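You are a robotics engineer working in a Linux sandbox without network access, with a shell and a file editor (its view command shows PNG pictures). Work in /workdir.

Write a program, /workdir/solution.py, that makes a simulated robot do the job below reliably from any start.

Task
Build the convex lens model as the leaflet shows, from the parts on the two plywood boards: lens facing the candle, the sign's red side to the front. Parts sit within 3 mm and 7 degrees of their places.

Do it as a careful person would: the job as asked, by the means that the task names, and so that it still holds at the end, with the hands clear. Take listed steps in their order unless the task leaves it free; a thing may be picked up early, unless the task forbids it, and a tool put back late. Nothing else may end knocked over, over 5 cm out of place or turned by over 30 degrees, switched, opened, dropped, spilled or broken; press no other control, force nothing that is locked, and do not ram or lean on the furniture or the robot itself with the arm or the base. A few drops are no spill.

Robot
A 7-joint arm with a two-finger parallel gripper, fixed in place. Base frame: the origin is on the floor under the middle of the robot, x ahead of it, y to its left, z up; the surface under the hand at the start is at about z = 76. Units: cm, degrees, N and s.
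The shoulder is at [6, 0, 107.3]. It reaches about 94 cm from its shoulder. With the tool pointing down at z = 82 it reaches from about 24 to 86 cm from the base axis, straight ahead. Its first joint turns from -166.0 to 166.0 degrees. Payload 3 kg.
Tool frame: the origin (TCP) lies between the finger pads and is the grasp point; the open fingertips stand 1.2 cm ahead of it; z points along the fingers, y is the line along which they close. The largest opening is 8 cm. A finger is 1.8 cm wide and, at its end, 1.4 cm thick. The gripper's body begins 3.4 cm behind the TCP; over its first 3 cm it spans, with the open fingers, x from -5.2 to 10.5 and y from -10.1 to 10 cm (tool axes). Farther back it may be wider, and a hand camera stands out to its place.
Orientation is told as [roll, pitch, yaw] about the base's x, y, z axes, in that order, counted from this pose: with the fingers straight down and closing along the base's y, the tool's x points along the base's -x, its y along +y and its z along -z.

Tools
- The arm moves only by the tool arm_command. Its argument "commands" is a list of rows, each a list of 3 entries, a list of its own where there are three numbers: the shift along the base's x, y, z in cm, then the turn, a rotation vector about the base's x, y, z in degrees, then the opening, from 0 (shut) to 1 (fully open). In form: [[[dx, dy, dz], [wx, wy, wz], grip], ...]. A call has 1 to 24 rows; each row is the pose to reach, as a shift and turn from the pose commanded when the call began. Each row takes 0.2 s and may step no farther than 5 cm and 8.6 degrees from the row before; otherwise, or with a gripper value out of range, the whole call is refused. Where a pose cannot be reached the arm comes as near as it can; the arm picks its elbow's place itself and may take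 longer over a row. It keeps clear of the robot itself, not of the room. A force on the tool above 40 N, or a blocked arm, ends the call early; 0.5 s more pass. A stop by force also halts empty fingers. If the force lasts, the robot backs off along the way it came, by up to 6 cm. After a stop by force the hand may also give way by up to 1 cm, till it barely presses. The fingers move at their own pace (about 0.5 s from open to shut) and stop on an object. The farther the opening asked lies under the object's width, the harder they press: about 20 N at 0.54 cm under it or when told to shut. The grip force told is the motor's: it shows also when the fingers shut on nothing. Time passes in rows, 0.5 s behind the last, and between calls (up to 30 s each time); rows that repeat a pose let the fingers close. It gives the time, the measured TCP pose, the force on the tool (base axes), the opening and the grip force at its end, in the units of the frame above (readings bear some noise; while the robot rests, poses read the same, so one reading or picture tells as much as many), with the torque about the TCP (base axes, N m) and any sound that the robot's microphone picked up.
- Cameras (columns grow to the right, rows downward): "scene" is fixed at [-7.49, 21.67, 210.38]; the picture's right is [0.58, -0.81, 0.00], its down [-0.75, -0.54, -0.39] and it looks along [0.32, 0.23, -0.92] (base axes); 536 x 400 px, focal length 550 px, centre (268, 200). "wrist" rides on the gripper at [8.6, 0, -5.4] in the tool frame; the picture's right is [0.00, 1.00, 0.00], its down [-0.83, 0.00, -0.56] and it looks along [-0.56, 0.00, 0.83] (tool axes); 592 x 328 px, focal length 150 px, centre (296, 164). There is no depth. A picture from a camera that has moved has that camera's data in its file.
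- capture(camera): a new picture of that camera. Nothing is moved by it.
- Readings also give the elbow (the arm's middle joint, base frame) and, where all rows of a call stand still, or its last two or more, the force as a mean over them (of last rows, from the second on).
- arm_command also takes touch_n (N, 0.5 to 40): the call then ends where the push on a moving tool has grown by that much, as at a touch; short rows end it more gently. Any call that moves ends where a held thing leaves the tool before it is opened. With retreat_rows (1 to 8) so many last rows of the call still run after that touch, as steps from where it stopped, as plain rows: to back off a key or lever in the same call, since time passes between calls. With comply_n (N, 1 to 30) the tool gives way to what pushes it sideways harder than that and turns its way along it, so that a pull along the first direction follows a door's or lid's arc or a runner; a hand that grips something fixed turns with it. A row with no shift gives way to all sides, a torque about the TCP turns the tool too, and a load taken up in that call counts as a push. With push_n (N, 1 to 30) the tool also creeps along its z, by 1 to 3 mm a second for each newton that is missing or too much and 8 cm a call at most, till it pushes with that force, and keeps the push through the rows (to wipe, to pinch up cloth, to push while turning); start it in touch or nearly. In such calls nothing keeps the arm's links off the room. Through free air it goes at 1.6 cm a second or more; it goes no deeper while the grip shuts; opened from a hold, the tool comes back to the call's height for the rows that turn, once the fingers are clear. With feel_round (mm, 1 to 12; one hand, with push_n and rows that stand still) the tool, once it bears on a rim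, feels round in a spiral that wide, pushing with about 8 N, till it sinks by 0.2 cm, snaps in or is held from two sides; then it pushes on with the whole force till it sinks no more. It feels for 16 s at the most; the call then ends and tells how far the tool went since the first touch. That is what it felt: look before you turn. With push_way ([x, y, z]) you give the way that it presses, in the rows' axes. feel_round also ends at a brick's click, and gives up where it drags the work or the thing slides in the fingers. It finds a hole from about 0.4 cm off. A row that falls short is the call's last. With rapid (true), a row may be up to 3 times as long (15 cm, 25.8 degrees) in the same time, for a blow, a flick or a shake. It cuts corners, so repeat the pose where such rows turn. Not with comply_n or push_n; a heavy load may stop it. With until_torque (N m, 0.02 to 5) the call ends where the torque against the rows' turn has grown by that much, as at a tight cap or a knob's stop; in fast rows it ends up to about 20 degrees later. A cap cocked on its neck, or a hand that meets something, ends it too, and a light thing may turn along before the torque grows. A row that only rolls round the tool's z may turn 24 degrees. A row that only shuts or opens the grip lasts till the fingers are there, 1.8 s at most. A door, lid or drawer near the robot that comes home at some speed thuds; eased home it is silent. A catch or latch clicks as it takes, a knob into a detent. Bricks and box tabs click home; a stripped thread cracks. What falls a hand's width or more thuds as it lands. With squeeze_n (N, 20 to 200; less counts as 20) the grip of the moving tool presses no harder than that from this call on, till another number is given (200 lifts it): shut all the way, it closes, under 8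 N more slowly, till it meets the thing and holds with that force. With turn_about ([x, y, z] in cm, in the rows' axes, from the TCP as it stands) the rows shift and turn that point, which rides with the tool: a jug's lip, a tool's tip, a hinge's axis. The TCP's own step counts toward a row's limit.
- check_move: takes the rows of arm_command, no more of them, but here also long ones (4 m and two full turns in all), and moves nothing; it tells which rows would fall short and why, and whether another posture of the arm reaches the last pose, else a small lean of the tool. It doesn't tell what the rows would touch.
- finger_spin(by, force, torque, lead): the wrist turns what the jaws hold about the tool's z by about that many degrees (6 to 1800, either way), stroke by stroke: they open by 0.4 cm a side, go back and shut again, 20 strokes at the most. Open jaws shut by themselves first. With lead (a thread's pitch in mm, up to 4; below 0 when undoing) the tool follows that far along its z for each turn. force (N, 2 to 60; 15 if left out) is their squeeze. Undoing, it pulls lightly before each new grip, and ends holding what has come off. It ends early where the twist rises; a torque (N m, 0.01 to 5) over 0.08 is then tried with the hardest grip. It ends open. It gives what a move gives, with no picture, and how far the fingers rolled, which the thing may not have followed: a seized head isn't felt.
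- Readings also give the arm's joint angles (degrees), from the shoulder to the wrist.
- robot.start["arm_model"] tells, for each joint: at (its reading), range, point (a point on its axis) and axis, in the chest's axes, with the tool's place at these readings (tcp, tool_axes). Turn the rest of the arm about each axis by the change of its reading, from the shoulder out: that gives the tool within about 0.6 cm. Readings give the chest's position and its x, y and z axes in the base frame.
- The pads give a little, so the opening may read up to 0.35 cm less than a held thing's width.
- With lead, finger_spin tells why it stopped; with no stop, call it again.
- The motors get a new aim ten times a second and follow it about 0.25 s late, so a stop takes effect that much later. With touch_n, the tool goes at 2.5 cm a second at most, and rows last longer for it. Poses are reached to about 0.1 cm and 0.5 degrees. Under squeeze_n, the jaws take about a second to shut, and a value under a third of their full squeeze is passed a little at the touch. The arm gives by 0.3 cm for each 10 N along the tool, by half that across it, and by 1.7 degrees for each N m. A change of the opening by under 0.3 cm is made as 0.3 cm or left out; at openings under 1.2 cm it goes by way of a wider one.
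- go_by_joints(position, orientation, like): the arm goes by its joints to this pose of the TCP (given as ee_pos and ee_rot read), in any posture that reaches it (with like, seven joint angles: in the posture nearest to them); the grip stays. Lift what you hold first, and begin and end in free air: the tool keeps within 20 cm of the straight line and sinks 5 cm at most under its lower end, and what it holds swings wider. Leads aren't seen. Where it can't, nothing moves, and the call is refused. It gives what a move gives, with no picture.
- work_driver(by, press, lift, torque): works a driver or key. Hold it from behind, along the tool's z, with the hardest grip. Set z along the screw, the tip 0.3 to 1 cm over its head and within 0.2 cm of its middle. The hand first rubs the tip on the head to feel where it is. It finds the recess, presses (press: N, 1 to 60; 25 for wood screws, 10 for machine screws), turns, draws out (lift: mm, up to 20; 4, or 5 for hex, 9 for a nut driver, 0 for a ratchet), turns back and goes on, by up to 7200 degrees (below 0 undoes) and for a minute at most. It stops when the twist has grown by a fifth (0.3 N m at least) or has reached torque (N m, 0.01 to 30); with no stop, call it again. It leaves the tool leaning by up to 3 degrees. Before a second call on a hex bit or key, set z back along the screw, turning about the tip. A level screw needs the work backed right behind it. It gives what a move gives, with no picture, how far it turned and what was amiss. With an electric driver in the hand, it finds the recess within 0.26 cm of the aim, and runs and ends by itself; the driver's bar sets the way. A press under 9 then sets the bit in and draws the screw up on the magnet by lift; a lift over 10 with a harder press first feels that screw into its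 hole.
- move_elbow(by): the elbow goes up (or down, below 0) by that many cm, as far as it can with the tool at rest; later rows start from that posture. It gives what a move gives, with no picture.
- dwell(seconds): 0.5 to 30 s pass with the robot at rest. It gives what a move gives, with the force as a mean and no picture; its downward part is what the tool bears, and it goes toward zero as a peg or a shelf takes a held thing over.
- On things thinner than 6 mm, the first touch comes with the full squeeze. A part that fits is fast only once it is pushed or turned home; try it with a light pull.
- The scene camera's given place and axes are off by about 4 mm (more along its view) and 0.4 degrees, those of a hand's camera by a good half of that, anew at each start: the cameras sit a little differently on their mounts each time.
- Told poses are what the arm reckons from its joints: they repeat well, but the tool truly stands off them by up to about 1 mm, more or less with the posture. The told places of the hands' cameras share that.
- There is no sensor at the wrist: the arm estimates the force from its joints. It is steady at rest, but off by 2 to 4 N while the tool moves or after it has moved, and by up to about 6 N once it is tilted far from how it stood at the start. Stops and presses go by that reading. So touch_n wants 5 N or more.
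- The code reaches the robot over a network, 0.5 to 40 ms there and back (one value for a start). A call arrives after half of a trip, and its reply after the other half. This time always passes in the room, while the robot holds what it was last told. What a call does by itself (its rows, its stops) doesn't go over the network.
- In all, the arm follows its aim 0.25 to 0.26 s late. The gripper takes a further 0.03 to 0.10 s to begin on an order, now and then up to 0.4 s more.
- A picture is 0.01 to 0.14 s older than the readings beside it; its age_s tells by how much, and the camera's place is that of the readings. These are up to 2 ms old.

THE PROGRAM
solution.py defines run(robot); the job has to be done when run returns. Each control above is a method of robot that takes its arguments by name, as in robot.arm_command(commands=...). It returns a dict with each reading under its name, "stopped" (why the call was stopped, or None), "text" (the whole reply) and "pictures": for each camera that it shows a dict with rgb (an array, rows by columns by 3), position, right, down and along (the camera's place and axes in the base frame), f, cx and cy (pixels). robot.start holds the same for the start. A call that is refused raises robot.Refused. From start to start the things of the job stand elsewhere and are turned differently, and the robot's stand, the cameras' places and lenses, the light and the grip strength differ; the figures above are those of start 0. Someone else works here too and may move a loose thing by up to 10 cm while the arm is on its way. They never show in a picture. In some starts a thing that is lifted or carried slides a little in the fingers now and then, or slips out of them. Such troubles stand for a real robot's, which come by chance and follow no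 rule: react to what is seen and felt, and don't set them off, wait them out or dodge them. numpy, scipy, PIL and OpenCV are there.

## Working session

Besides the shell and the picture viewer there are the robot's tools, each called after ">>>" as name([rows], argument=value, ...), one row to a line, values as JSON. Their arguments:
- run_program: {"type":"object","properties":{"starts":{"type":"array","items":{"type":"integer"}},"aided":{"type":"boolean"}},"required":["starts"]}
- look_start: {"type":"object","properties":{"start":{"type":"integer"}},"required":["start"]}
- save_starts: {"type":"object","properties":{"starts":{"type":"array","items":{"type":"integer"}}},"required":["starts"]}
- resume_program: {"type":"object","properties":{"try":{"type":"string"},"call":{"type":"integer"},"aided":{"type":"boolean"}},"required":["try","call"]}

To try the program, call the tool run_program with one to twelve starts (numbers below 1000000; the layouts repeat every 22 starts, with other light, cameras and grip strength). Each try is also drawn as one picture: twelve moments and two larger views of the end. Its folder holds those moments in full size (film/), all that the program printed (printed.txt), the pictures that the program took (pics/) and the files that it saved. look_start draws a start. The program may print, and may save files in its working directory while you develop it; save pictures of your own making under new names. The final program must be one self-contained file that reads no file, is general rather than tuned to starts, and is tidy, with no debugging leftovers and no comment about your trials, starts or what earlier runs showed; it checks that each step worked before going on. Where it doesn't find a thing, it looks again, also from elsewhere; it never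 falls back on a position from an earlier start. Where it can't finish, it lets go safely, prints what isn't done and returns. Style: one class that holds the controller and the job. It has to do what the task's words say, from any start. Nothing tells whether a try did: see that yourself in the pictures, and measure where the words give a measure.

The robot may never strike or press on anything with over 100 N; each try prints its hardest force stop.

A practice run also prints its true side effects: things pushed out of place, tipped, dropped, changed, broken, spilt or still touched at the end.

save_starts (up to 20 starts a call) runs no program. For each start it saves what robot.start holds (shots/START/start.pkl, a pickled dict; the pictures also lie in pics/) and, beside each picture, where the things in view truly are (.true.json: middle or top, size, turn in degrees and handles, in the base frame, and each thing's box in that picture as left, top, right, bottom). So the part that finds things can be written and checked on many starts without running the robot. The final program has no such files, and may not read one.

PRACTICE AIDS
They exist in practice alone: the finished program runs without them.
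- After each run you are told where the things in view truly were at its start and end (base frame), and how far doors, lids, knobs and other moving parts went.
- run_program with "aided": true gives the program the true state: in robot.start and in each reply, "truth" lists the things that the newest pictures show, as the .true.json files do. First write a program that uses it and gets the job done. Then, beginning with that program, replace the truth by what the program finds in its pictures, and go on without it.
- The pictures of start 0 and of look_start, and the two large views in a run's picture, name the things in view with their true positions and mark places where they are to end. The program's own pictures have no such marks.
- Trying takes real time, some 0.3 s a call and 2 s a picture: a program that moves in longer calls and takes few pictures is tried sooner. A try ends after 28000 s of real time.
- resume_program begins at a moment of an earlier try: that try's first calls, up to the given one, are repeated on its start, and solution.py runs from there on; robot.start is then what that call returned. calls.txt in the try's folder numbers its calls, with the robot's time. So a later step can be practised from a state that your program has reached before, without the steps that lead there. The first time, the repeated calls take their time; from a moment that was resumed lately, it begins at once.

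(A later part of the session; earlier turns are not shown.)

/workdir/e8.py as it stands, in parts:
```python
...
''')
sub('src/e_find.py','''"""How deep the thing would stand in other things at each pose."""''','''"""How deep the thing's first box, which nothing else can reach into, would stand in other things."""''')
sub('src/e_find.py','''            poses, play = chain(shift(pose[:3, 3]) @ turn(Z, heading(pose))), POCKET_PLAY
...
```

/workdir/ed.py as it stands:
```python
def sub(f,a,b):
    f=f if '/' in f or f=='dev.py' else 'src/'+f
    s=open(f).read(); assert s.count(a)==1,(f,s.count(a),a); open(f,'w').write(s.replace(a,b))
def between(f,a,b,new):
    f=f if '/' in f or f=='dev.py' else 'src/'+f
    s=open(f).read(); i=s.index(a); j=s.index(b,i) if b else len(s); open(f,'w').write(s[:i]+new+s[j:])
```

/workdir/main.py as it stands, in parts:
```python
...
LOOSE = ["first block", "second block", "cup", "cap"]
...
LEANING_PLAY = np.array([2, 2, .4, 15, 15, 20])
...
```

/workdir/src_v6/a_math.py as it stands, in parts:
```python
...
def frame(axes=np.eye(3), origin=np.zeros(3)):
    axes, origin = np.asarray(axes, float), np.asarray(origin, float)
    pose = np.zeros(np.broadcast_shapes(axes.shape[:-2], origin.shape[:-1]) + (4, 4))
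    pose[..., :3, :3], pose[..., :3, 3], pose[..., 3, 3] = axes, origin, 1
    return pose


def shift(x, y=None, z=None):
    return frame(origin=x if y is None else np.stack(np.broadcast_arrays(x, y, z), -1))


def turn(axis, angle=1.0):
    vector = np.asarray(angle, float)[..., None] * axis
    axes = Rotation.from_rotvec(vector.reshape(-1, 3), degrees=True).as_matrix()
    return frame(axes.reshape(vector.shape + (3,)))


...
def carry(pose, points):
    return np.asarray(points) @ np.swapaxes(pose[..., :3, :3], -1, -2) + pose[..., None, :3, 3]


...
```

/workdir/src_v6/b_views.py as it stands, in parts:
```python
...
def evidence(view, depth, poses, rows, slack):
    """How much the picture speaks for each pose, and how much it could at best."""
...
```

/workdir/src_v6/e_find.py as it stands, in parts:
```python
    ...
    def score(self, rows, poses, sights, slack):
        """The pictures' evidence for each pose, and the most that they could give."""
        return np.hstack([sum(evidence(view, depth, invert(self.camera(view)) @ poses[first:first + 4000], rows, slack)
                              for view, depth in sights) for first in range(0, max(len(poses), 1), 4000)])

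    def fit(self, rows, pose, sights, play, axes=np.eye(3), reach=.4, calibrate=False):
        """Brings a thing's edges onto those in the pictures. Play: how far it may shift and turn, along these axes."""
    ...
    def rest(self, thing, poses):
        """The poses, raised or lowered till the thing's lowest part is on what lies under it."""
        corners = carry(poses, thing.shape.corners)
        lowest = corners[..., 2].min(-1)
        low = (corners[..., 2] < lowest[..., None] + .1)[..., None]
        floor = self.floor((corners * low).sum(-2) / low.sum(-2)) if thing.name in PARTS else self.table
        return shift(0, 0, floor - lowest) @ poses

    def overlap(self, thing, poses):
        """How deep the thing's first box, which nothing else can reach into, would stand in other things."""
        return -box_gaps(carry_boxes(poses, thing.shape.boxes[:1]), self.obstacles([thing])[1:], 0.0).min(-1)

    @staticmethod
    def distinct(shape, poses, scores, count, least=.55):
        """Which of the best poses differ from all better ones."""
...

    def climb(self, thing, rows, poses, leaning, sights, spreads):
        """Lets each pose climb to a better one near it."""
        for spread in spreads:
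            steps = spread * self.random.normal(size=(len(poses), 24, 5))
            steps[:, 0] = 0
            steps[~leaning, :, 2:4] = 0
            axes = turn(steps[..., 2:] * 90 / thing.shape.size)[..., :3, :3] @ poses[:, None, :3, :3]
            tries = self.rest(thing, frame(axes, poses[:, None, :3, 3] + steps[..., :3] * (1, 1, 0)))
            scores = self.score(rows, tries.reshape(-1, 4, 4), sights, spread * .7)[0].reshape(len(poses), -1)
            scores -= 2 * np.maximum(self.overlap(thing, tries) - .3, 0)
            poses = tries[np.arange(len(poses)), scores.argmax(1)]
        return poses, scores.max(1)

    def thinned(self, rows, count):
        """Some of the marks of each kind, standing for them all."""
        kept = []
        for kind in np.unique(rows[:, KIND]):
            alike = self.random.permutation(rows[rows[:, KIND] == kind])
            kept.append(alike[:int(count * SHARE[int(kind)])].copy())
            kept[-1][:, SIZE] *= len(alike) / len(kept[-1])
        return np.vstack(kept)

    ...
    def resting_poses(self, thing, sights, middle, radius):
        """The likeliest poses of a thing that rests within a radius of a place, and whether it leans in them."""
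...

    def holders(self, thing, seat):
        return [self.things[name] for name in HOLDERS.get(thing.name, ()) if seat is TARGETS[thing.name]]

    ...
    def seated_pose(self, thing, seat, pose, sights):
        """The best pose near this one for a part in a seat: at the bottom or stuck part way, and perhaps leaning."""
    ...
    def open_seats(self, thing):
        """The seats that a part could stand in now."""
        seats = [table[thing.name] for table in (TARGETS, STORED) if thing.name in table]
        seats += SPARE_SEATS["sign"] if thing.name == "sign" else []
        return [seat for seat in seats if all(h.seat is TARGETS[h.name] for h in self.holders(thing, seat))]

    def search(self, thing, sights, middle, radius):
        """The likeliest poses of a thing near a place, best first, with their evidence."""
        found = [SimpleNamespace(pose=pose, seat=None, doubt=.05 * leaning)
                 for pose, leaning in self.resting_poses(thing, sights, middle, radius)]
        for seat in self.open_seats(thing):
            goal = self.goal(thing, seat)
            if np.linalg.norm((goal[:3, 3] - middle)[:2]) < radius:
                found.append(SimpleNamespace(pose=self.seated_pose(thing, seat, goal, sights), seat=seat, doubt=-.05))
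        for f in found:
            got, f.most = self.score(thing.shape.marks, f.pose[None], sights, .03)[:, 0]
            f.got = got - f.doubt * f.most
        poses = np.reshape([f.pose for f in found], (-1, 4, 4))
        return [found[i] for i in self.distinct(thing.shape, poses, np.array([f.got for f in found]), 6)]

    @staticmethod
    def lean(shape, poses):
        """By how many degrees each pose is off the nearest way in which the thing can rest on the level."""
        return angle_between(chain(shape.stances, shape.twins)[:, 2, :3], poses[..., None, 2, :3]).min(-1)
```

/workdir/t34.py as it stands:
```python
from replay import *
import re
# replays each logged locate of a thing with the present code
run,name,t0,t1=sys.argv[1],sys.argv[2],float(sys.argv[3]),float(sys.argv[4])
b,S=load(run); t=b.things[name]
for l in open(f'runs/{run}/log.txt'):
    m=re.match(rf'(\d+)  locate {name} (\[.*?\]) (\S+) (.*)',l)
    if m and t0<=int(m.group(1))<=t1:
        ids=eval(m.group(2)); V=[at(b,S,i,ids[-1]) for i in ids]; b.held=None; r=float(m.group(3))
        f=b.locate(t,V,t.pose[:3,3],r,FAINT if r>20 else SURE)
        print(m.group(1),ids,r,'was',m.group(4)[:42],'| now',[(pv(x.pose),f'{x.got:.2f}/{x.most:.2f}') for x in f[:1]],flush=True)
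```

```bash
cd /workdir && grep -n "first block\|Trouble" runs/037_start1056/log.txt | sed -n 1,90p | cut -c1-220; cat dev.py
```

```text
17:88  locate first block [9, 10] 21 [ 8.21 67.28 79.24] h156.0 t0.0 seat0 ['2.07/3.30', '1.56/2.56']
19:108  locate first block [11] 12 [ 8.18 67.32 79.27] h-23.5 t0.0 seat0 ['0.98/1.50', '0.72/1.15']
21:113  locate first block [11, 12] 2.5 [ 8.18 67.28 79.25] h156.7 t0.1 seat0 ['1.93/3.04', '1.43/2.34']
22:113 PLAN first block [ 8.18 67.28 79.25] h156.7 t0.1 tool tilt 0.0 grip [0.  0.  1.1] station None
23:121  measure first block [13] True 0.77 d[-0.2 -0.1  0.1]mm r[ 0.  -0.  -0.4]
24:126  measure first block [13, 14] True 0.72 d[-0.   0.1  0.3]mm r[ 0.  -0.  -0.3]
28:136 DROPPED first block [30.48 68.6  83.78] h134.8 t0.3
30:144  locate first block [16, 17] 28 None []
31:170  locate first block [18, 19] 28 [31.03 68.96 80.29] h54.0 t141.0 seat0 ['0.52/2.18', '0.23/3.12']
32:170 SCOUT first block [31.03 68.96 80.29] h54.0 t141.0 true [([31.0, 68.7, 79.7], 117.0, 54)]
33:184  locate first block [20] 12 [31.6  68.88 80.42] h-118.4 t86.9 seat0 ['0.79/1.06', '0.53/1.08']
35:190  locate first block [20, 21] 2.5 None []
36:190  locate first block [21] 12 [31.37 68.39 80.4 ] h-172.6 t130.7 seat0 ['0.63/1.18', '0.52/0.94']
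38:198  locate first block [21, 22] 2.5 None []
39:198  locate first block [22] 12 [31.36 69.2  80.64] h-142.6 t99.3 seat0 ['0.75/1.07', '0.57/1.07']
41:205  locate first block [22, 23] 2.5 None []
42:205  locate first block [23] 12 [31.39 68.65 80.5 ] h-56.0 t77.0 seat0 ['0.55/1.20', '0.54/1.09']
44:213  locate first block [23, 24] 2.5 None []
45:213  locate first block [24] 12 [31.62 69.09 80.67] h-110.4 t83.3 seat0 ['0.76/1.07', '0.59/1.10']
47:221  locate first block [24, 25] 2.5 None []
48:221  locate first block [25] 12 [31.15 68.53 80.49] h113.9 t51.2 seat0 ['0.59/1.41', '0.48/1.10']
50:229  locate first block [25, 26] 2.5 None []
51:229  locate first block [26] 12 [31.31 68.94 80.39] h-83.5 t69.6 seat0 ['0.58/1.50', '0.53/0.95']
53:238  locate first block [26, 27] 2.5 None []
54:238  locate first block [27] 12 [31.17 68.69 80.18] h-66.1 t57.3 seat0 ['0.75/1.46', '0.50/1.11']
55:238 TROUBLE the first block wasn't made out
56:246  locate first block [28] 12 [31.27 68.73 80.14] h-63.0 t54.0 seat0 ['1.08/1.44', '0.36/1.28']
58:253  locate first block [28, 29] 2.5 None []
59:253  locate first block [29] 12 [30.9  69.   80.45] h118.2 t57.4 seat0 ['0.69/1.15', '0.62/1.84']
61:262  locate first block [29, 30] 2.5 None []
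62:262  locate first block [30] 12 [31.51 68.63 79.82] h173.3 t103.5 seat0 ['0.55/1.11', '0.55/1.10']
64:271  locate first block [30, 31] 2.5 None []
65:271  locate first block [31] 12 [31.05 69.05 80.54] h122.0 t53.5 seat0 ['0.67/1.54', '0.64/1.13']
67:280  locate first block [31, 32] 2.5 None []
68:280  locate first block [32] 12 [31.53 68.64 79.84] h170.3 t103.8 seat0 ['0.49/0.96', '0.42/1.52']
70:288  locate first block [32, 33] 2.5 None []
71:288  locate first block [33] 12 [30.76 68.98 80.04] h-98.6 t82.4 seat0 ['0.70/1.42', '0.52/1.82']
73:296  locate first block [33, 34] 2.5 None []
74:296  locate first block [34] 12 [31.5  68.64 79.79] h167.6 t103.0 seat0 ['0.56/1.08', '0.50/1.50']
76:303  locate first block [34, 35] 2.5 None []
77:303  locate first block [35] 12 [31.01 69.27 80.65] h133.5 t42.2 seat0 ['0.66/1.84', '0.48/1.10']
78:303 TROUBLE the first block wasn't made out
79:312  locate first block [36] 12 [31.19 68.86 80.11] h-61.7 t53.1 seat0 ['1.16/1.45', '0.77/1.06']
81:319  locate first block [36, 37] 2.5 None []
82:319  locate first block [37] 12 [31.31 68.12 80.51] h115.6 t85.5 seat0 ['0.49/1.24', '0.32/1.14']
84:327  locate first block [37, 38] 2.5 None []
85:327  locate first block [38] 12 [31.25 68.86 80.23] h120.6 t51.3 seat0 ['0.89/1.46', '0.72/1.07']
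87:334  locate first block [38, 39] 2.5 None []
88:334  locate first block [39] 12 [31.14 68.49 80.47] h-60.8 t65.7 seat0 ['0.61/1.18', '0.46/0.96']
90:342  locate first block [39, 40] 2.5 None []
91:342  locate first block [40] 12 [31.17 69.18 80.56] h-136.9 t96.9 seat0 ['0.64/1.11', '0.64/0.89']
93:350  locate first block [40, 41] 2.5 None []
94:350  locate first block [41] 12 [31.68 69.05 80.34] h-61.1 t40.2 seat0 ['0.55/1.10', '0.45/1.22']
96:358  locate first block [41, 42] 2.5 None []
97:358  locate first block [42] 12 [31.67 69.01 80.16] h-105.3 t96.6 seat0 ['0.64/1.08', '0.59/0.89']
99:365  locate first block [42, 43] 2.5 None []
100:365  locate first block [43] 12 [31.51 68.38 80.64] h-166.0 t142.2 seat0 ['0.57/1.12', '0.55/1.42']
101:365 TROUBLE the first block wasn't made out
102:372  locate first block [44] 12 [31.43 68.51 80.36] h-169.7 t137.6 seat0 ['0.57/0.96', '0.41/1.13']
104:377  locate first block [44, 45] 2.5 None []
105:377  locate first block [45] 12 [31.28 69.02 80.38] h124.8 t131.4 seat0 ['0.82/1.13', '0.77/1.07']
107:386  locate first block [45, 46] 2.5 None []
108:386  locate first block [46] 12 [31.32 68.5  80.64] h-53.3 t75.1 seat0 ['0.46/1.02', '0.28/1.31']
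110:394  locate first block [46, 47] 2.5 None []
111:394  locate first block [47] 12 [31.1  68.99 80.31] h-59.9 t52.6 seat0 ['0.99/1.56', '0.70/1.14']
113:404  locate first block [47, 48] 2.5 None []
114:404  locate first block [48] 12 [31.47 68.53 80.34] h-62.1 t40.7 seat0 ['0.60/1.41', '0.55/1.33']
116:414  locate first block [48, 49] 2.5 None []
117:414  locate first block [49] 12 [31.13 68.96 80.25] h119.2 t53.0 seat0 ['1.10/1.55', '0.68/1.10']
119:424  locate first block [49, 50] 2.5 None []
120:424  locate first block [50] 12 [31.19 68.62 80.02] h-63.2 t55.5 seat0 ['1.01/1.46', '0.70/1.35']
122:435  locate first block [50, 51] 2.5 None []
123:435  locate first block [51] 12 [31.   69.05 80.54] h121.9 t53.6 seat0 ['0.66/1.54', '0.59/1.46']
124:435 TROUBLE the first block wasn't made out
125:444  locate first block [52] 12 [31.19 68.86 80.1 ] h-61.6 t52.9 seat0 ['1.18/1.44', '0.71/1.06']
127:451  locate first block [52, 53] 2.5 None []
128:451  locate first block [53] 12 [31.44 68.28 80.54] h121.3 t72.6 seat0 ['0.46/1.34', '0.41/1.09']
130:460  locate first block [53, 54] 2.5 None []
131:460  locate first block [54] 12 [31.13 69.48 80.82] h55.1 t141.3 seat0 ['0.58/0.89', '0.57/1.09']
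133:469  locate first block [54, 55] 2.5 None []
134:469  locate first block [55] 12 [31.32 68.45 80.4 ] h76.5 t70.7 seat0 ['0.51/0.93', '0.31/1.30']
136:478  locate first block [55, 56] 2.5 None []
137:478  locate first block [56] 12 [31.37 69.24 80.65] h-141.8 t98.9 seat0 ['0.74/1.07', '0.54/1.11']
139:486  locate first block [56, 57] 2.5 None []
140:486  locate first block [57] 12 [31.38 68.44 80.43] h-61.3 t45.4 seat0 ['0.55/1.41', '0.53/1.10']
142:495  locate first block [57, 58] 2.5 None []
143:495  locate first block [58] 12 [31.17 68.88 80.17] h119.8 t52.4 seat0 ['1.07/1.52', '0.76/1.07']
145:504  locate first block [58, 59] 2.5 None []
146:504  locate first block [59] 12 [31.14 68.11 80.4 ] h132.3 t87.0 seat0 ['0.44/1.11', '0.40/1.06']
147:504 TROUBLE the first block wasn't made out
import sys,pickle,time,traceback; sys.path.insert(0,'/workdir')
from main import *
np.set_printoptions(precision=2,suppress=True,linewidth=200)
def pv(p): return f"{p[:3,3].round(2)} h{heading(p):.1f} t{angle_between(p[:3,2],Z):.1f}"
def dv(a,b,axes=None):
    A=np.eye(3) if axes is None else axes[:3,:3]
    return f"d{((b[:3,3]-a[:3,3])@A*10).round(1)}mm r{(turn_between(a,b)@A).round(1)}"
TRUE={'block':'slotted block','screen':'white screen board','sign':'red title sign','cup':'slit paper cup','lens':'round glass lens','cap':'green bottle cap','candle':'yellow candle'}
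ALL=[None]+list(TARGETS.values())+list(STORED.values())+SPARE_SEATS['sign']+SPARE_SEATS['lens']
ALL=[x if x is None else x for x in ALL]
def sid(seat): return next(i for i,x in enumerate(ALL) if x is seat)
class Dev(LensModelBuilder):
    def __init__(s,robot):
        s.lines=[];s.shots=[];s.ags=[];s.cpu=time.process_time();super().__init__(robot)
        import os,json,re
        m=re.search(r'start(\d+)',os.getcwd()); s.hook=json.load(open('/workdir/hooks.json')).get(m.group(1),{}) if m else {}
    def follow(s,path):
        d=s.hook.get('drop',{})
        if s.held and s.held.name=='cup' and s.hook.get('lay',0):
            s.hook['lay']-=1; rng=np.random.default_rng(s.hook['seed']+s.hook['lay']); n=3000
            at=carry(s.facing(),np.c_[rng.uniform(5,28,n),rng.uniform(5,14,n),np.full(n,3.)])
            P=shift(at)@turn(Z,rng.random(n)*360)@turn(Y,56)@shift(0,0,-3.8)@turn(Z,rng.random(n)*360)
            ok=np.isfinite(s.effort(s.held,P,invert(s.in_hand)))&(box_gaps(carry_boxes(P,s.held.shape.boxes),s.obstacles(),1).min(-1)>0)
            keep,s.hook['lay']=s.hook['lay'],0
            if ok.any():
                s.travel(P[ok.argmax()]@invert(s.in_hand)); s.hook['lay']=keep
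                s.robot.arm_command(commands=[[[0,0,0],[0,0,0],1]]*8); s.opening=8; h,s.held=s.held,None; s.draw_back(); s.held=h; s.clench=8; s.reading['grasp_force']=0
                s.say('DROPPED',s.held.name,pv(s.tool()@s.in_hand)); raise RuntimeError('emulated drop')
        if s.held and s.held.name in d:
            f=d.pop(s.held.name); super().follow(path[:max(int(f*len(path)),1)])
            r=s.robot.arm_command(commands=[[[0,0,0],[0,0,0],min(1,(s.reading['width']+1.5)/8)]]*5)
            s.say('DROPPED',s.held.name,pv(s.tool()@s.in_hand)); raise RuntimeError('emulated drop')
        return super().follow(path)
    def lift(s,t):
        super().lift(t); d=s.hook.get('slide',{})
        if t.name in d: s.gripped=s.in_hand=shift(d.pop(t.name)*s.tool()[2,:3])@s.in_hand; s.say('SLIDE',t.name)
    def scout(s,t,p):
        try: return super().scout(t,p)
        finally:
            tr=[x for sh in s.shots[-2:] for x in sh.get('truth') or [] if x['name']==TRUE.get(t.kind)]
            s.say('SCOUT',t.name,pv(t.pose),'true',[(x['centre'],x['yaw'],x['tilt']) for x in tr[:1]])
    def say(s,*a): s.lines.append(f"{s.reading['clock']:.0f} "+' '.join(map(str,a)))
    def view(s,shot):
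        v=super().view(shot); v.id=len(s.shots)
        s.shots.append(dict(shot=shot,reading={k:x for k,x in s.reading.items() if k not in('pictures','truth')},poses={n:t.pose for n,t in s.things.items()},seats={n:sid(t.seat) for n,t in s.things.items()},held=s.held and s.held.name,in_hand=s.in_hand,gripped=s.gripped,mount=s.mount_error,table=s.table))
        return v
    def command(s,path,hold=0,**o):
        d=s.hook.get('fling',{})
        if s.held and d.get(s.held.name) and not o and len(path)>3:
            k=int(d[s.held.name].pop(0)*len(path)); poses=np.concatenate([path,path[-1:],path[-1:]])[:min(k+2,24)]
            rows=[[w.tolist(),v.tolist(),float(s.clench/8 if i<len(poses)-2 else min(1,(s.reading['width']+1.2)/8))] for i,(w,v) in enumerate(zip(poses[:,:3,3]-s.aim[:3,3],turn_between(s.aim,poses)))]
            s.reading=s.robot.arm_command(commands=rows); s.aim=poses[-1]; s.clench=min(8,s.reading['width']+1.2) ; s.reading['grasp_force']=0
            s.say('DROPPED',s.held.name,pv(s.tool()@s.in_hand)); raise RuntimeError('emulated drop')
        r=super().command(path,hold,**o)
        if r or 'sound' in s.reading['text']: s.say('   STOP',(r or '').replace('the force on the tool changed by as much as was asked; the commanded pose now lies on the row','touch;')[:45],s.reading['force'],s.reading.get('sound'),'w',s.reading['width'])
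        return r
    def locate(s,t,views,m,r,*a):
        f=super().locate(t,views,m,r,*a); s.say(' locate',t.name,[getattr(v,'id',-1) for v in views],r,pv(f[0].pose)+f' seat{sid(f[0].seat)}' if f else None,[f"{x.got:.2f}/{x.most:.2f}" for x in f[:2]]); return f
    def agreement(s,*a):
        s.ag=super().agreement(*a); s.ags=s.ags[-1:]+[round(s.ag,2)]; return s.ag
    def measure(s,t,views,*a,**k):
        p=t.pose;r=super().measure(t,views,*a,**k); s.say(' measure',t.name,[v.id for v in views],r,f"{s.ag:.2f}",dv(p,t.pose,s.base.pose)); return r
    def measure_held(s,v):
        p=s.gripped
        try: return super().measure_held(v)
        finally: s.say(' held',s.held.kind,[v.id],dv(p,s.in_hand),'w',s.reading['width'])
    def touch_down(s,*a):
        r=super().touch_down(*a); s.say(' sag',round(r,2)); return r
    def plan(s,t,*a):
        way=super().plan(t,*a)
        if not way: s.say('PLAN',t.name,'none'); return way
        g,st=way.grip,(None if way.seat is a[0] else way.pose); s.say('PLAN',t.name,pv(t.pose),'tool tilt',angle_between((t.pose@g)[:3,2],-Z).round(),'grip',g[:3,3].round(1),'station',None if st is None else pv(st)); return way
    def pick(s,t,g):
        g=invert(t.pose)@shift(0,0,s.hook.get('slide',{}).get(t.name,0))@t.pose@g
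        try: return super().pick(t,g)
        finally: s.say(' picked w',s.reading['width'],s.reading['grasp_force'])
    def lower(s,tool,*a):
        e=dv(tool,s.tool(),s.base.pose);f0=s.reading['force'];r=super().lower(tool,*a); s.say(' LOWER',s.held.kind,'from',e,'->',dv(tool,s.tool(),s.base.pose),f"left {r:.2f}",'F',np.subtract(s.reading['force'],f0).round(1)); return r
    def sits_well(s,t,*a):
        r=super().sits_well(t,*a)
        if t.seat is TARGETS[t.name]: s.say('INSPECT',t.name,r,np.round(s.misplacement(t),2),((invert(s.base.pose)@t.pose)[:3,3]-TARGETS[t.name].place[:3,3]).round(2))
        return r
    def check_model(s):
        s.say('CHECK'); return super().check_model()
    def attempt(s,step,*a):
        try: step(*a)
        except (RuntimeError,s.robot.Refused) as t: s.say('TROUBLE',t); return False
        except Exception: s.say('TROUBLE bug'); s.lines.append(traceback.format_exc()[-900:]); return False
        return True
    def look(s):
        r=s.robot.capture(camera="wrist"); v=s.view(r["pictures"]["wrist"]); s.shots[-1]['truth']=tr=r.get('truth')
        if tr and s.held:
            c=[t for t in tr if t['name']==TRUE[s.held.kind]]
            if c:
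                c=min(c,key=lambda t:np.linalg.norm(np.subtract(t['centre'],s.tool()[:3,3])))
                s.say('   true in hand',carry(invert(s.tool()),[c['centre']])[0],'noted',carry(s.in_hand,[{'cup':(0,0,3.8),'candle':(0,0,0)}.get(s.held.kind,(0,0,0))])[0])
        return v
    def assemble(s):
        if 'only' in s.hook:
            for n in PARTS: s.things[n].done=n not in s.hook['only']
            s.check_model=lambda: setattr(s,'checked',True)
        super().assemble()
    def feel_base(s):
        z=s.base.pose[2,3]; h=super().feel_base(); s.say('felt',round(h,2),'seen',round(z,2)); return h
    def calibrate(s,*a):
        super().calibrate(*a); s.say('calib',dv(np.eye(4),s.mount_error),pv(s.base.pose),f"{s.ag:.2f}")
    def finish(b):
        for n in PARTS:
            if not b.things[n].done: b.say('NOT DONE',n)
        b.say('END cpu',round(time.process_time()-b.cpu),'shots',len(b.shots))
        pickle.dump([(x['reading']['clock'],x.get('truth')) for x in b.shots],open('truths.pkl','wb'))
        open('log.txt','w').write('\n'.join(b.lines)+'\n'); pickle.dump(b.shots,open('shots.pkl','wb'))
def run(robot):
    b=Dev(robot)
    try: b.build()
    except Exception: b.lines.append(traceback.format_exc()[-900:]); print(b.lines[-1][-100:])
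    b.finish()
```

```bash
cd /workdir && cat > e1.py <<'EOF'
from ed import *
f='src/e_find.py'
between(f,'    def climb(','    def thinned(','''    def climb(self, thing, rows, poses, leaning, sights, spreads, resting=True):
        """Lets each pose climb to a better one near it."""
        for spread in spreads:
            steps = spread * self.random.normal(size=(len(poses), 24, 6))
            steps[:, 0] = 0
            steps[~leaning, :, 3:5] = 0
            axes = turn(steps[..., 3:] * 90 / thing.shape.size)[..., :3, :3] @ poses[:, None, :3, :3]
            tries, scores = frame(axes, poses[:, None, :3, 3] + steps[..., :3]), 0
            if resting:
                tries = self.rest(thing, tries)
                scores = -2 * np.maximum(self.overlap(thing, tries) - .3, 0)
            scores += self.score(rows, tries.reshape(-1, 4, 4), sights, spread * .7)[0].reshape(len(poses), -1)
            poses = tries[np.arange(len(poses)), scores.argmax(1)]
        return poses, scores.max(1)

''')
sub(f,'''    def holders(self, thing, seat):''','''    def lodged_poses(self, thing, sights, near):
        """The likeliest poses, about where a given one is, of a part that is caught in a gap or hole at any angle."""
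        shape, rows = thing.shape, self.thinned(thing.shape.marks, 70)
        middle = shape.corners.mean(0)
        poses = frame(Rotation.random(4000, self.random).as_matrix(), carry(near, [middle])[0]) @ shift(-middle)
        poses = shift(.3 * self.random.normal(size=(len(poses), 3))) @ poses
        scores = self.score(rows, poses, sights, .4)[0]
        for count, spreads in ((80, (.3, .25, .2)), (25, (.2, .15, .1, .07))):
            poses = poses[self.distinct(shape, poses, scores, count)]
            poses, scores = self.climb(thing, rows, poses, np.full(len(poses), True), sights, spreads, False)
        return [self.fit(shape.marks, poses[i], sights, LEANING_PLAY) for i in self.distinct(shape, poses, scores, 4)]

    def holders(self, thing, seat):''')
between(f,'    def search(','    @staticmethod\n    def lean(','''    def search(self, thing, sights, middle, radius):
        """The likeliest poses of a thing near a place, best first, with their evidence."""
        def weigh(pose, doubt, seat=None):
            got, most = self.score(thing.shape.marks, pose[None], sights, .03)[:, 0]
            found.append(SimpleNamespace(pose=pose, seat=seat, got=got - doubt * most, most=most))

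        found = []
        for pose, leaning in self.resting_poses(thing, sights, middle, radius):
            weigh(pose, .05 * leaning)
        for seat in self.open_seats(thing):
            goal = self.goal(thing, seat)
            if np.linalg.norm((goal[:3, 3] - middle)[:2]) < radius:
                weigh(self.seated_pose(thing, seat, goal, sights), -.05, seat)
        best = max(found, key=lambda f: f.got, default=None)
        if thing.name in LOOSE and len(sights) > 1 and best and best.got < .45 * best.most:
            for pose in self.lodged_poses(thing, sights, best.pose):
                weigh(pose, .15)
        poses = np.reshape([f.pose for f in found], (-1, 4, 4))
        return [found[i] for i in self.distinct(thing.shape, poses, np.array([f.got for f in found]), 6)]

''')
EOF
python e1.py && ./build.sh && time python t34.py 037_start1049 "second block" 260 400; time python t34.py 037_start1056 "first block" 140 260; grep -n "SCOUT\|PLAN" runs/037_start1056/log.txt | head -8 | cut -c1-200
```

```text
266 [32, 33] 28.0 was [23.23 68.31 78.72] h175.3 t94.7 seat0 ['1 | now [('[23.21 68.46 78.85] h-159.0 t90.0', '1.42/2.68')]
281 [34] 12.0 was [23.32 68.37 78.85] h-131.0 t90.0 seat0 [' | now [('[23.39 68.34 79.02] h-23.5 t81.5', '0.70/1.29')]
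288 [34, 35] 2.5 was None [] | now [('[23.24 68.32 78.81] h-45.1 t64.4', '1.88/2.91')]
288 [35] 12.0 was [23.38 68.38 79.66] h105.8 t146.7 seat0 [' | now [('[23.38 68.38 79.66] h105.9 t147.0', '0.55/1.13')]
297 [35, 36] 2.5 was [23.12 68.61 78.89] h96.0 t90.0 seat0 ['0. | now [('[23.23 68.29 78.83] h138.5 t65.0', '1.55/2.43')]
303 [35, 36, 37] 2.5 was None [] | now [('[23.24 68.32 78.83] h-44.4 t64.8', '2.41/3.90')]
303 [37] 12.0 was [23.48 68.2  78.91] h-24.5 t81.2 seat0 ['0 | now [('[24.34 68.7  79.8 ] h-165.1 t102.5', '0.61/1.39')]
312 [37, 38] 2.5 was None [] | now [('[23.25 68.33 78.84] h136.5 t65.0', '1.76/2.74')]
312 [38] 12.0 was [23.13 68.58 78.81] h-58.9 t90.0 seat0 ['0 | now [('[23.13 68.58 78.82] h-64.1 t90.0', '0.65/0.97')]
320 [38, 39] 2.5 was None [] | now [('[23.23 68.31 78.83] h134.8 t65.0', '1.73/2.52')]
320 [39] 12.0 was [23.33 68.2  78.85] h141.4 t75.5 seat0 ['0 | now [('[23.36 68.04 78.89] h-146.8 t90.7', '0.53/1.45')]
328 [39, 40] 2.5 was None [] | now [('[23.23 68.31 78.83] h134.9 t65.0', '1.72/2.52')]
328 [40] 12.0 was [23.14 68.61 78.82] h-71.3 t90.0 seat0 ['0 | now [('[23.14 68.61 78.83] h-62.6 t90.0', '0.62/0.97')]
336 [40, 41] 2.5 was None [] | now [('[23.24 68.31 78.82] h-45.0 t64.9', '1.76/2.52')]
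336 [41] 12.0 was [23.29 68.35 78.85] h66.3 t90.0 seat0 ['0. | now [('[23.99 67.86 79.73] h146.7 t74.6', '0.44/1.25')]
345 [42] 12.0 was [23.33 68.3  78.95] h-19.5 t82.1 seat0 ['0 | now [('[23.3  68.35 78.86] h40.5 t90.0', '0.57/1.31')]
352 [42, 43] 2.5 was None [] | now [('[23.23 68.31 78.84] h136.7 t64.4', '1.87/2.92')]
352 [43] 12.0 was [23.37 67.74 79.69] h120.8 t110.5 seat0 [' | now [('[23.33 68.43 79.58] h108.4 t145.3', '0.45/0.93')]
362 [43, 44] 2.5 was None [] | now [('[23.23 68.32 78.84] h136.1 t64.3', '1.86/2.91')]
362 [44] 12.0 was [23.41 68.35 78.89] h-129.3 t87.3 seat0 [' | now [('[23.39 68.32 78.9 ] h-147.6 t91.0', '0.54/1.40')]
372 [44, 45] 2.5 was None [] | now [('[23.23 68.32 78.83] h135.8 t64.4', '1.88/2.91')]
372 [45] 12.0 was [23.25 67.66 79.93] h135.4 t115.2 seat0 [' | now [('[23.32 68.41 79.62] h109.5 t147.9', '0.42/0.94')]
381 [45, 46] 2.5 was None [] | now [('[23.26 68.33 78.82] h133.5 t64.2', '1.55/2.64')]
381 [46] 12.0 was [23.1  68.44 78.83] h-146.3 t90.0 seat0 [' | now [('[23.18 68.5  78.83] h-84.9 t90.0', '0.68/1.19')]
388 [46, 47] 2.5 was None [] | now [('[23.22 68.32 78.58] h168.0 t96.0', '1.38/2.46')]
388 [47] 12.0 was [23.55 68.06 79.06] h-142.8 t90.1 seat0 [' | now [('[23.39 67.91 79.21] h-140.4 t90.3', '0.45/1.28')]
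397 [47, 48] 2.5 was None [] | now [('[23.25 68.31 78.83] h-43.8 t65.1', '1.55/2.24')]
397 [48] 12.0 was [23.14 68.58 78.83] h154.4 t90.0 seat0 ['0 | now [('[23.13 68.57 78.83] h172.1 t90.0', '0.63/0.96')]
144 [16, 17] 28.0 was None [] | now [('[31.12 68.75 79.89] h115.7 t55.9', '1.52/3.05')]
170 [18, 19] 28.0 was [31.03 68.96 80.29] h54.0 t141.0 seat0 ['0 | now [('[31.06 68.71 79.85] h-63.5 t55.3', '1.77/2.83')]
184 [20] 12.0 was [31.6  68.88 80.42] h-118.4 t86.9 seat0 [' | now [('[31.6  68.88 80.43] h-118.4 t93.1', '0.80/1.06')]
190 [20, 21] 2.5 was None [] | now [('[31.09 68.73 79.87] h-63.1 t54.2', '1.83/2.91')]
190 [21] 12.0 was [31.37 68.39 80.4 ] h-172.6 t130.7 seat0 [ | now [('[29.97 69.53 80.89] h-48.1 t42.8', '0.30/0.96')]
198 [21, 22] 2.5 was None [] | now [('[31.08 68.73 79.86] h117.0 t54.4', '1.71/3.00')]
198 [22] 12.0 was [31.36 69.2  80.64] h-142.6 t99.3 seat0 [' | now [('[31.36 69.2  80.64] h-142.6 t99.3', '0.75/1.07')]
205 [22, 23] 2.5 was None [] | now [('[31.1  68.74 79.89] h117.1 t54.2', '1.67/3.00')]
205 [23] 12.0 was [31.39 68.65 80.5 ] h-56.0 t77.0 seat0 ['0 | now [('[31.91 68.7  80.23] h-64.1 t27.4', '0.57/1.24')]
213 [23, 24] 2.5 was None [] | now [('[31.09 68.75 79.87] h-63.1 t54.3', '1.68/3.00')]
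213 [24] 12.0 was [31.62 69.09 80.67] h-110.4 t83.3 seat0 [' | now [('[31.38 69.26 80.68] h-141.3 t98.4', '0.78/1.07')]
221 [24, 25] 2.5 was None [] | now [('[31.06 68.73 79.84] h-63.1 t54.4', '1.73/3.00')]
221 [25] 12.0 was [31.15 68.53 80.49] h113.9 t51.2 seat0 ['0 | now [('[31.5  68.45 80.37] h121.1 t139.7', '0.55/1.09')]
229 [25, 26] 2.5 was None [] | now [('[31.07 68.72 79.85] h-63.4 t54.6', '1.77/3.03')]
229 [26] 12.0 was [31.31 68.94 80.39] h-83.5 t69.6 seat0 ['0 | now [('[31.14 69.09 80.45] h-140.6 t98.8', '0.72/1.13')]
238 [26, 27] 2.5 was None [] | now [('[31.1  68.73 79.88] h116.5 t54.9', '1.81/3.04')]
238 [27] 12.0 was [31.17 68.69 80.18] h-66.1 t57.3 seat0 ['0 | now [('[31.2  68.5  80.26] h-62.8 t47.8', '0.85/1.44')]
246 [28] 12.0 was [31.27 68.73 80.14] h-63.0 t54.0 seat0 ['1 | now [('[31.57 68.68 80.63] h117.7 t48.7', '0.76/1.28')]
253 [28, 29] 2.5 was None [] | now [('[31.06 68.74 79.86] h-63.2 t55.1', '2.14/3.27')]
253 [29] 12.0 was [30.9  69.   80.45] h118.2 t57.4 seat0 ['0 | now [('[31.02 68.9  80.17] h113.2 t58.2', '1.05/1.44')]
22:113 PLAN first block [ 8.18 67.28 79.25] h156.7 t0.1 tool tilt 0.0 grip [0.  0.  1.1] station None
32:170 SCOUT first block [31.03 68.96 80.29] h54.0 t141.0 true [([31.0, 68.7, 79.7], 117.0, 54)]
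179:616 SCOUT first block [30.59 68.06 80.43] h121.5 t60.8 true [([31.0, 68.7, 79.7], 117.0, 54)]
190:724 SCOUT first block [31.   68.88 79.67] h57.2 t90.0 true [([31.0, 68.7, 79.7], 117.0, 54)]
205:778 PLAN first block [31.22 68.53 80.39] h117.0 t126.4 tool tilt 20.0 grip [ 0.5  0.2 -0.5] station [ 3.86 75.12 79.2 ] h-30.0 t180.0
212:825 SCOUT first block [31.32 68.32 80.01] h-45.9 t25.1 true [([31.1, 68.5, 79.4], 134.0, 21)]
220:873 SCOUT first block [31.28 68.59 79.83] h-46.1 t23.0 true [([31.1, 68.5, 79.4], 134.0, 21)]
263:1032 PLAN first block [31.17 68.57 79.64] h77.4 t90.0 tool tilt 10.0 grip [-1.3  0.   0.2] station [ 7.73 71.22 79.51] h0.0 t20.0
real	2m1.205s
user	3m1.012s
sys	0m4.159s

real	1m35.667s
user	2m35.670s
sys	0m3.076s
```

```bash
cd /workdir && cat verdict.py | head -60; cat t20.py; for r in 033 037; do python verdict.py $r; done; grep -n "INSPECT screen" runs/037_start1052/log.txt
```

```text
import pickle,glob,re,sys,numpy as np
from dev import *
for d in sorted(sum([glob.glob(f'runs/{r}_*') for r in sys.argv[1:]],[]),key=lambda d:(d[:8],int(d.split('start')[1]))):
    T=pickle.load(open(d+'/truths.pkl','rb')); S=pickle.load(open(d+'/shots.pkl','rb')); L=open(d+'/log.txt').read()
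    P=S[-1]['poses']; B=P['base']; tr=[x for c,t in T[-5:] for x in t or []]
    tb=[x for x in tr if x['name']=='lens model base']
    if not tb: print(d,'no truth'); continue
    o=np.array(tb[-1]['centre'])+(0,0,.6); out=[]
    for n in PARTS:
        k='block' if 'block' in n else n; g=TARGETS[n].place[:3,3]+(0,0,3.8*(n=='cup'))
        c=[((np.array(x['centre'])-o)@B[:3,:3]-g,x) for x in tr if x['name']==TRUE[k]]
        if not c: out.append(n[:3]+'?'); continue
        e,x=min(c[::-1],key=lambda a:round(np.linalg.norm(a[0]),0)); t=x['tilt']%90; t=min(t,90-t)
        y=(x['yaw']-heading(B)+45)%90-45 if k in('block','screen','sign','cup') else 0
        if np.linalg.norm(e)>.195 or t>3 or abs(y)>3: out.append(f"{n[:3]} {np.linalg.norm(e)*10:.1f}mm t{t} y{y:.0f}")
    ins=''.join(w[0]+w[1]+' ' for w in re.findall(r'INSPECT (\w+).*? False',L))
    print(d[5:],re.search(r'(\d+) END cpu (\d+)',L).groups(),'L',L.count('LOWER'),'|',', '.join(out),'| redo',ins,'|',[t[:34] for t in re.findall(r'TROUBLE (.*)',L)][:4],'NOT DONE'*('NOT DONE' in L),'ERROR'*('Traceback' in L))
import pickle,glob,re,sys,numpy as np
from dev import *
for d in sorted(sum([glob.glob(f'runs/{r}_*') for r in sys.argv[1:]],[])):
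    L=open(d+'/log.txt').read().split('\n'); T=pickle.load(open(d+'/truths.pkl','rb')); S=pickle.load(open(d+'/shots.pkl','rb')); B=S[-1]['poses']['base']
    last=None;first=None
    for l in L:
        if 'PLAN screen' in l: first=None; g=re.search(r'tilt (\S+) grip (\[.*?\])',l); g=g.groups() if g else None
        m=re.search(r'true in hand \[(.*?)\] noted \[(.*?)\]',l)
        if m:
            last=np.subtract(*(np.array(g.split(),float) for g in m.groups()))
            if first is None: first=last
        if 'LOWER screen' in l: low=last
        if 'INSPECT screen' in l and first is not None:
            t=float(l.split()[0]); tr=[x for c,tt in T if abs(c-t)<9 for x in tt or []]
            b=[x for x in tr if x['name']=='lens model base']; s=[x for x in tr if x['name']==TRUE['screen']]; k=[x for x in tr if x['name']==TRUE['block']]
            if b and s and 'low' in dir() and low is not None:
                o=np.array(b[-1]['centre']); e=(np.array(s[-1]['centre'])-o)@B[:3,:3]-(-15,0,0)
                ks=sorted([(((np.array(x['centre'])-o)@B[:3,:3]),(x['yaw']-heading(B)+45)%90-45) for x in k[-2:]],key=lambda a:a[0][1])
                print(d[5:].ljust(13),'inhand',first.round(2),low.round(2),'true',e[:2].round(2),'t',s[-1]['tilt'],'y%.1f'%((s[-1]['yaw']-heading(B)+45)%90-45),'seen',l[l.rindex('['):-4],'blk',[(round(p[0]+15,2),round(y,1)) for p,y in ks].__repr__().replace('np.float64',''))
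            low=None
033_start1011 ('796', '145') L 12 | sig 1.4mm t4 y-0 | redo  | ["the first block didn't come up"]  
033_start1012 ('670', '118') L 12 | scr 2.3mm t0 y-1, can 2.2mm t0 y0 | redo  | []  
033_start1013 ('906', '159') L 13 | len 1.2mm t4 y0 | redo sc  | ['the arm stopped on its way: stoppe']  
033_start1014 ('716', '117') L 10 | can 2.1mm t0 y0 | redo  | []  
033_start1015 ('810', '145') L 11 |  | redo  | ["the cap didn't come up", 'no clear way was found']  
033_start1016 ('616', '98') L 9 | can 2.2mm t0 y0 | redo  | []  
033_start1017 ('604', '106') L 11 | sig 1.0mm t4 y0 | redo  | []  
033_start1018 ('625', '103') L 8 | scr 2.4mm t2 y-0, len 2.0mm t0 y0, sig 1.3mm t4 y-0 | redo  | []  
033_start1019 ('758', '121') L 11 | len 1.5mm t5 y0, can 2.3mm t0 y0 | redo sc  | []  
033_start1020 ('649', '103') L 9 | len 1.7mm t4 y0 | redo  | []  
033_start1021 ('718', '117') L 10 |  | redo sc  | []  
033_start1022 ('765', '120') L 11 | scr 2.2mm t3 y-0, len 2.0mm t2 y0 | redo sc  | []  
037_start1049 ('1297', '370') L 13 | len 2.3mm t0 y0 | redo le le le le fi  | ['emulated drop', 'emulated drop', "the second block wasn't made out", "the second block wasn't made out"]  
037_start1050 ('842', '197') L 8 | scr 2.4mm t2 y-0 | redo  | ["the first block didn't come up", 'emulated drop', 'emulated drop', 'emulated drop']  
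037_start1051 ('1050', '409') L 5 | cup 176.8mm t7 y7, len 280.6mm t0 y0, cap 550.2mm t0 y0, can 499.8mm t0 y0, sig 249.2mm t0 y-12 | redo  | ['emulated drop', 'emulated drop', 'emulated drop', 'no grip takes the cup to its place'] NOT DONE 
037_start1052 ('1032', '244') L 13 | scr 3.0mm t3 y0, len 0.7mm t5 y0 | redo le  | ['emulated drop', 'emulated drop', 'emulated drop', 'emulated drop']  
037_start1053 ('2216', '1262') L 0 | fir 252.0mm t0 y23, sec 250.5mm t0 y23, scr 177.6mm t2 y-0, cup 272.7mm t0 y-17, len 283.2mm t0 y0, cap 207.3mm t0 y0, can 220.0mm t0 y0, sig 382.2mm t0 y-0 | redo  | ['emulated drop', "the first block wasn't made out", "the first block wasn't made out", "the first block wasn't made out"] NOT DONE 
037_start1054 ('1014', '214') L 13 |  | redo sc  | ['emulated drop', 'emulated drop', "the cup didn't come up", 'emulated drop']  
037_start1055 ('1013', '223') L 13 |  | redo  | ['emulated drop', 'emulated drop', 'emulated drop', 'emulated drop']  
037_start1056 ('1797', '796') L 11 | len 2.4mm t2 y0, sig 1.3mm t4 y-0 | redo  | ['emulated drop', "the first block wasn't made out", "the first block wasn't made out", "the first block wasn't made out"]  
037_start1057 ('1011', '234') L 12 | len 1.8mm t4 y0, sig 1.0mm t4 y0 | redo  | ['emulated drop', 'emulated drop', 'emulated drop', 'emulated drop']  
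037_start1058 ('1087', '246') L 13 |  | redo  | ['emulated drop', 'emulated drop', 'emulated drop', 'emulated drop']  
037_start1059 ('1006', '699') L 0 | fir 258.0mm t0 y27, sec 259.8mm t0 y27, scr 195.0mm t4 y-13, cup 318.9mm t0 y36, len 318.4mm t0 y0, cap 307.9mm t3 y0, can 264.7mm t0 y0, sig 391.2mm t0 y-13 | redo  | ['emulated drop', "the first block wasn't made out", 'no grip takes the first block to i', 'no grip takes the first block to i'] NOT DONE 
037_start1060 ('877', '196') L 11 |  | redo  | ['emulated drop', 'emulated drop', 'emulated drop', 'emulated drop']  
156:584 INSPECT screen True [0.15 2.79] [ 0.14 -0.06 -0.01]
296:1019 INSPECT screen True [0.18 3.13] [ 0.18 -0.05 -0.  ]
```

```bash
cd /workdir && python t20.py 031 032 033 037 2>/dev/null | cut -c1-190 | awk '{$2="";print}' | sed -e 's/\[[^]]*\] \[[^]]*\] true/true/' | head -70
```

```text
031_start110  true [0.08 0.08] t 0 y0.9 seen [-0.01 -0.01 0 blk [((0.0), (0.9)), ((-0.05), (0.9))]
031_start112  true [-0.02 0.07] t 0 y-0.5 seen [-0.11 0.18 -0 blk [((-0.02), (-0.5)), ((-0.0), (-0.5))]
031_start112  true [0.06 0.14] t 0 y-0.5 seen [0. 0.18 0 blk [((-0.02), (-0.5)), ((-0.0), (-0.5))]
031_start113  true [-0.13 -0.05] t 1 y0.4 seen [-0.15 -0.05 0 blk [((0.11), (1.4)), ((-0.04), (1.4))]
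031_start114  true [-0.11 0.03] t 1 y-0.2 seen [-0.23 -0.04 0 blk [((0.01), (0.8)), ((0.0), (0.8))]
031_start114  true [-0.17 0.1 ] t 2 y0.8 seen [-0.2 0.09 0 blk [((0.01), (0.8)), ((0.0), (0.8))]
031_start114  true [-0.02 0.23] t 0 y0.8 seen [ 0.02 0.17 -0 blk [((0.01), (0.8)), ((0.0), (0.8))]
031_start115  true [-0.18 0.03] t 2 y0.1 seen [-0.22 0. -0 blk [((0.02), (-0.9)), ((0.02), (-0.9))]
031_start115  true [-0.18 0.03] t 2 y0.1 seen [-0.22 0.06 0 blk [((0.02), (1.1)), ((-0.06), (1.1))]
031_start115  true [-0.03 0.04] t 0 y0.1 seen [-0.06 0.01 0 blk [((0.02), (-0.9)), ((0.08), (-0.9))]
031_start116  true [ 0.01 -0.06] t 0 y0.9 seen [-0.03 -0.02 0 blk [((0.1), (0.9)), ((-0.02), (0.9))]
031_start117  true [0.06 0.16] t 0 y1.0 seen [-0.02 0.17 0 blk [((0.03), (1.0)), ((0.04), (1.0))]
031_start118  true [ 0.11 -0. ] t 0 y0.3 seen [ 0.02 -0.01 -0 blk [((0.03), (0.3)), ((-0.04), (1.3))]
031_start119  true [-0.05 -0.03] t 0 y-0.1 seen [-0.27 0.08 -0 blk [((-0.07), (-1.1)), ((0.03), (-1.1))]
031_start119  true [0.23 0.11] t 3 y0.9 seen [ 0.23 0.13 -0 blk [((0.07), (0.9)), ((-0.04), (0.9))]
031_start120  true [ 0.05 -0.08] t 2 y0.6 seen [ 0.13 -0.1 -0 blk [((-0.05), (1.6)), ((-0.1), (0.6))]
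031_start121  true [0.03 0.04] t 0 y0.4 seen [-0.1 0.1 0 blk [((0.04), (1.4)), ((0.02), (1.4))]
032_start1001  true [0.02 0.08] t 0 y0.3 seen [-0.04 0.06 0 blk [((0.03), (1.3)), ((-0.05), (1.3))]
032_start1002  true [0.22 0.13] t 2 y-0.7 seen [ 0.07 0.07 -0 blk [((-0.03), (-0.7)), ((0.05), (-1.7))]
032_start1003  true [ 0.1 -0.24] t 2 y0.3 seen [ 0.07 -0.2 0 blk [((-0.02), (1.3)), ((-0.05), (1.3))]
032_start1003  true [-0.21 -0.18] t 1 y0.3 seen [-0.25 -0.12 0 blk [((-0.02), (1.3)), ((-0.05), (1.3))]
032_start1003  true [-0.02 -0.05] t 0 y0.3 seen [-0.13 -0.02 0 blk [((0.03), (1.3)), ((0.0), (1.3))]
032_start1004  true [-0.16 0.13] t 2 y0.0 seen [-0.22 0.1 -0 blk [((-0.07), (-1.0)), ((0.03), (-1.0))]
032_start1004  true [-0.05 -0.04] t 0 y1.0 seen [-0.09 -0.03 0 blk [((0.07), (1.0)), ((-0.05), (1.0))]
032_start1005  true [-0.06 -0.03] t 0 y-0.7 seen [-0.09 0.01 0 blk [((-0.03), (-0.7)), ((-0.02), (-0.7))]
032_start1006  true [0.03 0.07] t 0 y0.0 seen [0.01 0.07 0 blk [((0.08), (1.0)), ((-0.03), (1.0))]
032_start1007  true [-0.04 -0.04] t 0 y-1.1 seen [-0.03 0.02 0 blk [((0.01), (-1.1)), ((0.03), (-1.1))]
032_start1008  true [-0.04 0.01] t 0 y-0.9 seen [-0.04 -0.03 0 blk [((0.03), (-0.9)), ((0.06), (-0.9))]
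032_start1009  true [-0.04 0.01] t 0 y0.6 seen [-0.06 -0.01 0 blk [((-0.01), (0.6)), ((-0.03), (1.6))]
032_start1010  true [0.01 0.13] t 0 y0.8 seen [-0. 0.13 0 blk [((0.07), (0.8)), ((0.02), (0.8))]
032_start111  true [-0.14 -0. ] t 2 y0.1 seen [-0.25 0.02 -0 blk [((0.03), (1.1)), ((0.01), (1.1))]
032_start111  true [0.07 0.08] t 0 y1.1 seen [-0.16 0.04 0 blk [((0.03), (1.1)), ((-0.06), (1.1))]
032_start119  true [0.17 0.09] t 2 y-0.3 seen [ 0.17 0.14 -0 blk [((-0.01), (-1.3)), ((-0.03), (-1.3))]
032_start119  true [ 0.03 -0.05] t 0 y-0.3 seen [-0.06 -0.08 0 blk [((0.06), (0.7)), ((-0.03), (0.7))]
033_start1011  true [0.18 0.01] t 1 y-1.1 seen [ 0.09 0.02 -0 blk [((0.0), (-1.1)), ((0.02), (-1.1))]
033_start1012  true [0.01 0.28] t 0 y-1.0 seen [-0.02 0.09 -0 blk [((0.01), (-1.0)), ((0.08), (-1.0))]
033_start1013  true [-0.15 0.17] t 2 y-0.9 seen [-0.24 0.07 0 blk [((-0.03), (-0.9)), ((0.01), (-0.9))]
033_start1013  true [0.07 0.11] t 0 y0.1 seen [-0.08 0.06 0 blk [((0.03), (-0.9)), ((0.01), (-0.9))]
033_start1014  true [0.07 0.02] t 0 y0.4 seen [0.04 0.05 0 blk [((-0.02), (0.4)), ((0.0), (1.4))]
033_start1015  true [0.16 0.06] t 2 y0.4 seen [ 0.08 0.08 -0 blk [((0.03), (1.4)), ((-0.04), (0.4))]
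033_start1016  true [-0.1 -0.03] t 0 y-1.0 seen [-0.09 0. 0 blk [((-0.06), (-1.0)), ((-0.0), (-1.0))]
033_start1017  true [-0.1 -0.04] t 0 y0.1 seen [-0.09 -0.02 0 blk [((-0.04), (-0.9)), ((-0.06), (-0.9))]
033_start1018  true [-0.19 -0.14] t 2 y-0.0 seen [-0.17 -0.07 -0 blk [((0.01), (1.0)), ((-0.02), (1.0))]
033_start1019  true [-0.07 0.11] t 2 y-0.0 seen [-0.21 0.09 -0 blk [((0.03), (1.0)), ((0.04), (1.0))]
033_start1019  true [-0.04 -0.03] t 0 y-0.0 seen [-0.06 -0.03 0 blk [((0.03), (1.0)), ((0.04), (1.0))]
033_start1020  true [0.05 0.12] t 0 y-0.9 seen [-0.02 0.12 -0 blk [((-0.06), (-0.9)), ((0.03), (-0.9))]
033_start1021  true [ 0.21 -0.34] t 2 y-0.1 seen [ 0.18 -0.19 -0 blk [((-0.01), (-1.1)), ((0.02), (-1.1))]
033_start1021  true [ 0.14 -0.12] t 2 y-0.1 seen [ 0.08 -0.05 0 blk [((-0.01), (-0.1)), ((0.02), (-1.1))]
033_start1022  true [-0.21 0.09] t 2 y-0.5 seen [-0.24 -0.01 -0 blk [((-0.05), (-1.5)), ((0.05), (-0.5))]
033_start1022  true [ 0.21 -0.04] t 3 y-0.5 seen [ 0.13 -0.06 0 blk [((-0.05), (-0.5)), ((-0.02), (-0.5))]
037_start1049  true [-0.05 0.08] t 0 y-0.6 seen [-0.07 0.1 0 blk [((-0.03), (-0.6)), ((-0.02), (-0.6))]
037_start1050  true [ 0.17 -0.07] t 2 y-0.1 seen [ 0.04 -0.07 0 blk [((0.0), (-1.1)), ((0.04), (-1.1))]
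037_start1051  true [-0.03 0.03] t 0 y-0.3 seen [-0.07 -0.05 0 blk [((-0.0), (-0.3)), ((0.04), (-1.3))]
037_start1052  true [ 0.2 -0.02] t 2 y0.1 seen [ 0.14 -0.06 -0 blk [((0.04), (1.1)), ((0.01), (1.1))]
037_start1054  true [0.29 0.02] t 3 y0.9 seen [ 0.23 -0.01 -0 blk [((0.06), (0.9)), ((-0.09), (0.9))]
037_start1054  true [-0.02 -0.07] t 0 y-0.1 seen [-0.1 -0.02 0 blk [((-0.04), (-1.1)), ((0.01), (-1.1))]
037_start1055  true [-0.05 -0.05] t 0 y-1.0 seen [-0.06 -0.05 -0 blk [((0.0), (-1.0)), ((0.07), (-1.0))]
037_start1056  true [0. 0.04] t 0 y-1.1 seen [-0.05 0.02 -0 blk [((-0.01), (-1.1)), ((0.02), (-1.1))]
037_start1057  true [ 0.14 -0.12] t 1 y1.1 seen [ 0.07 -0.14 0 blk [((0.03), (1.1)), ((-0.06), (1.1))]
037_start1058  true [-0.07 0.03] t 1 y0.4 seen [-0.12 0.04 -0 blk [((-0.02), (1.4)), ((0.01), (1.4))]
037_start1060  true [ 0.04 -0.01] t 0 y-1.1 seen [-0.01 -0.04 0 blk [((0.01), (-1.1)), ((0.08), (-1.1))]
```

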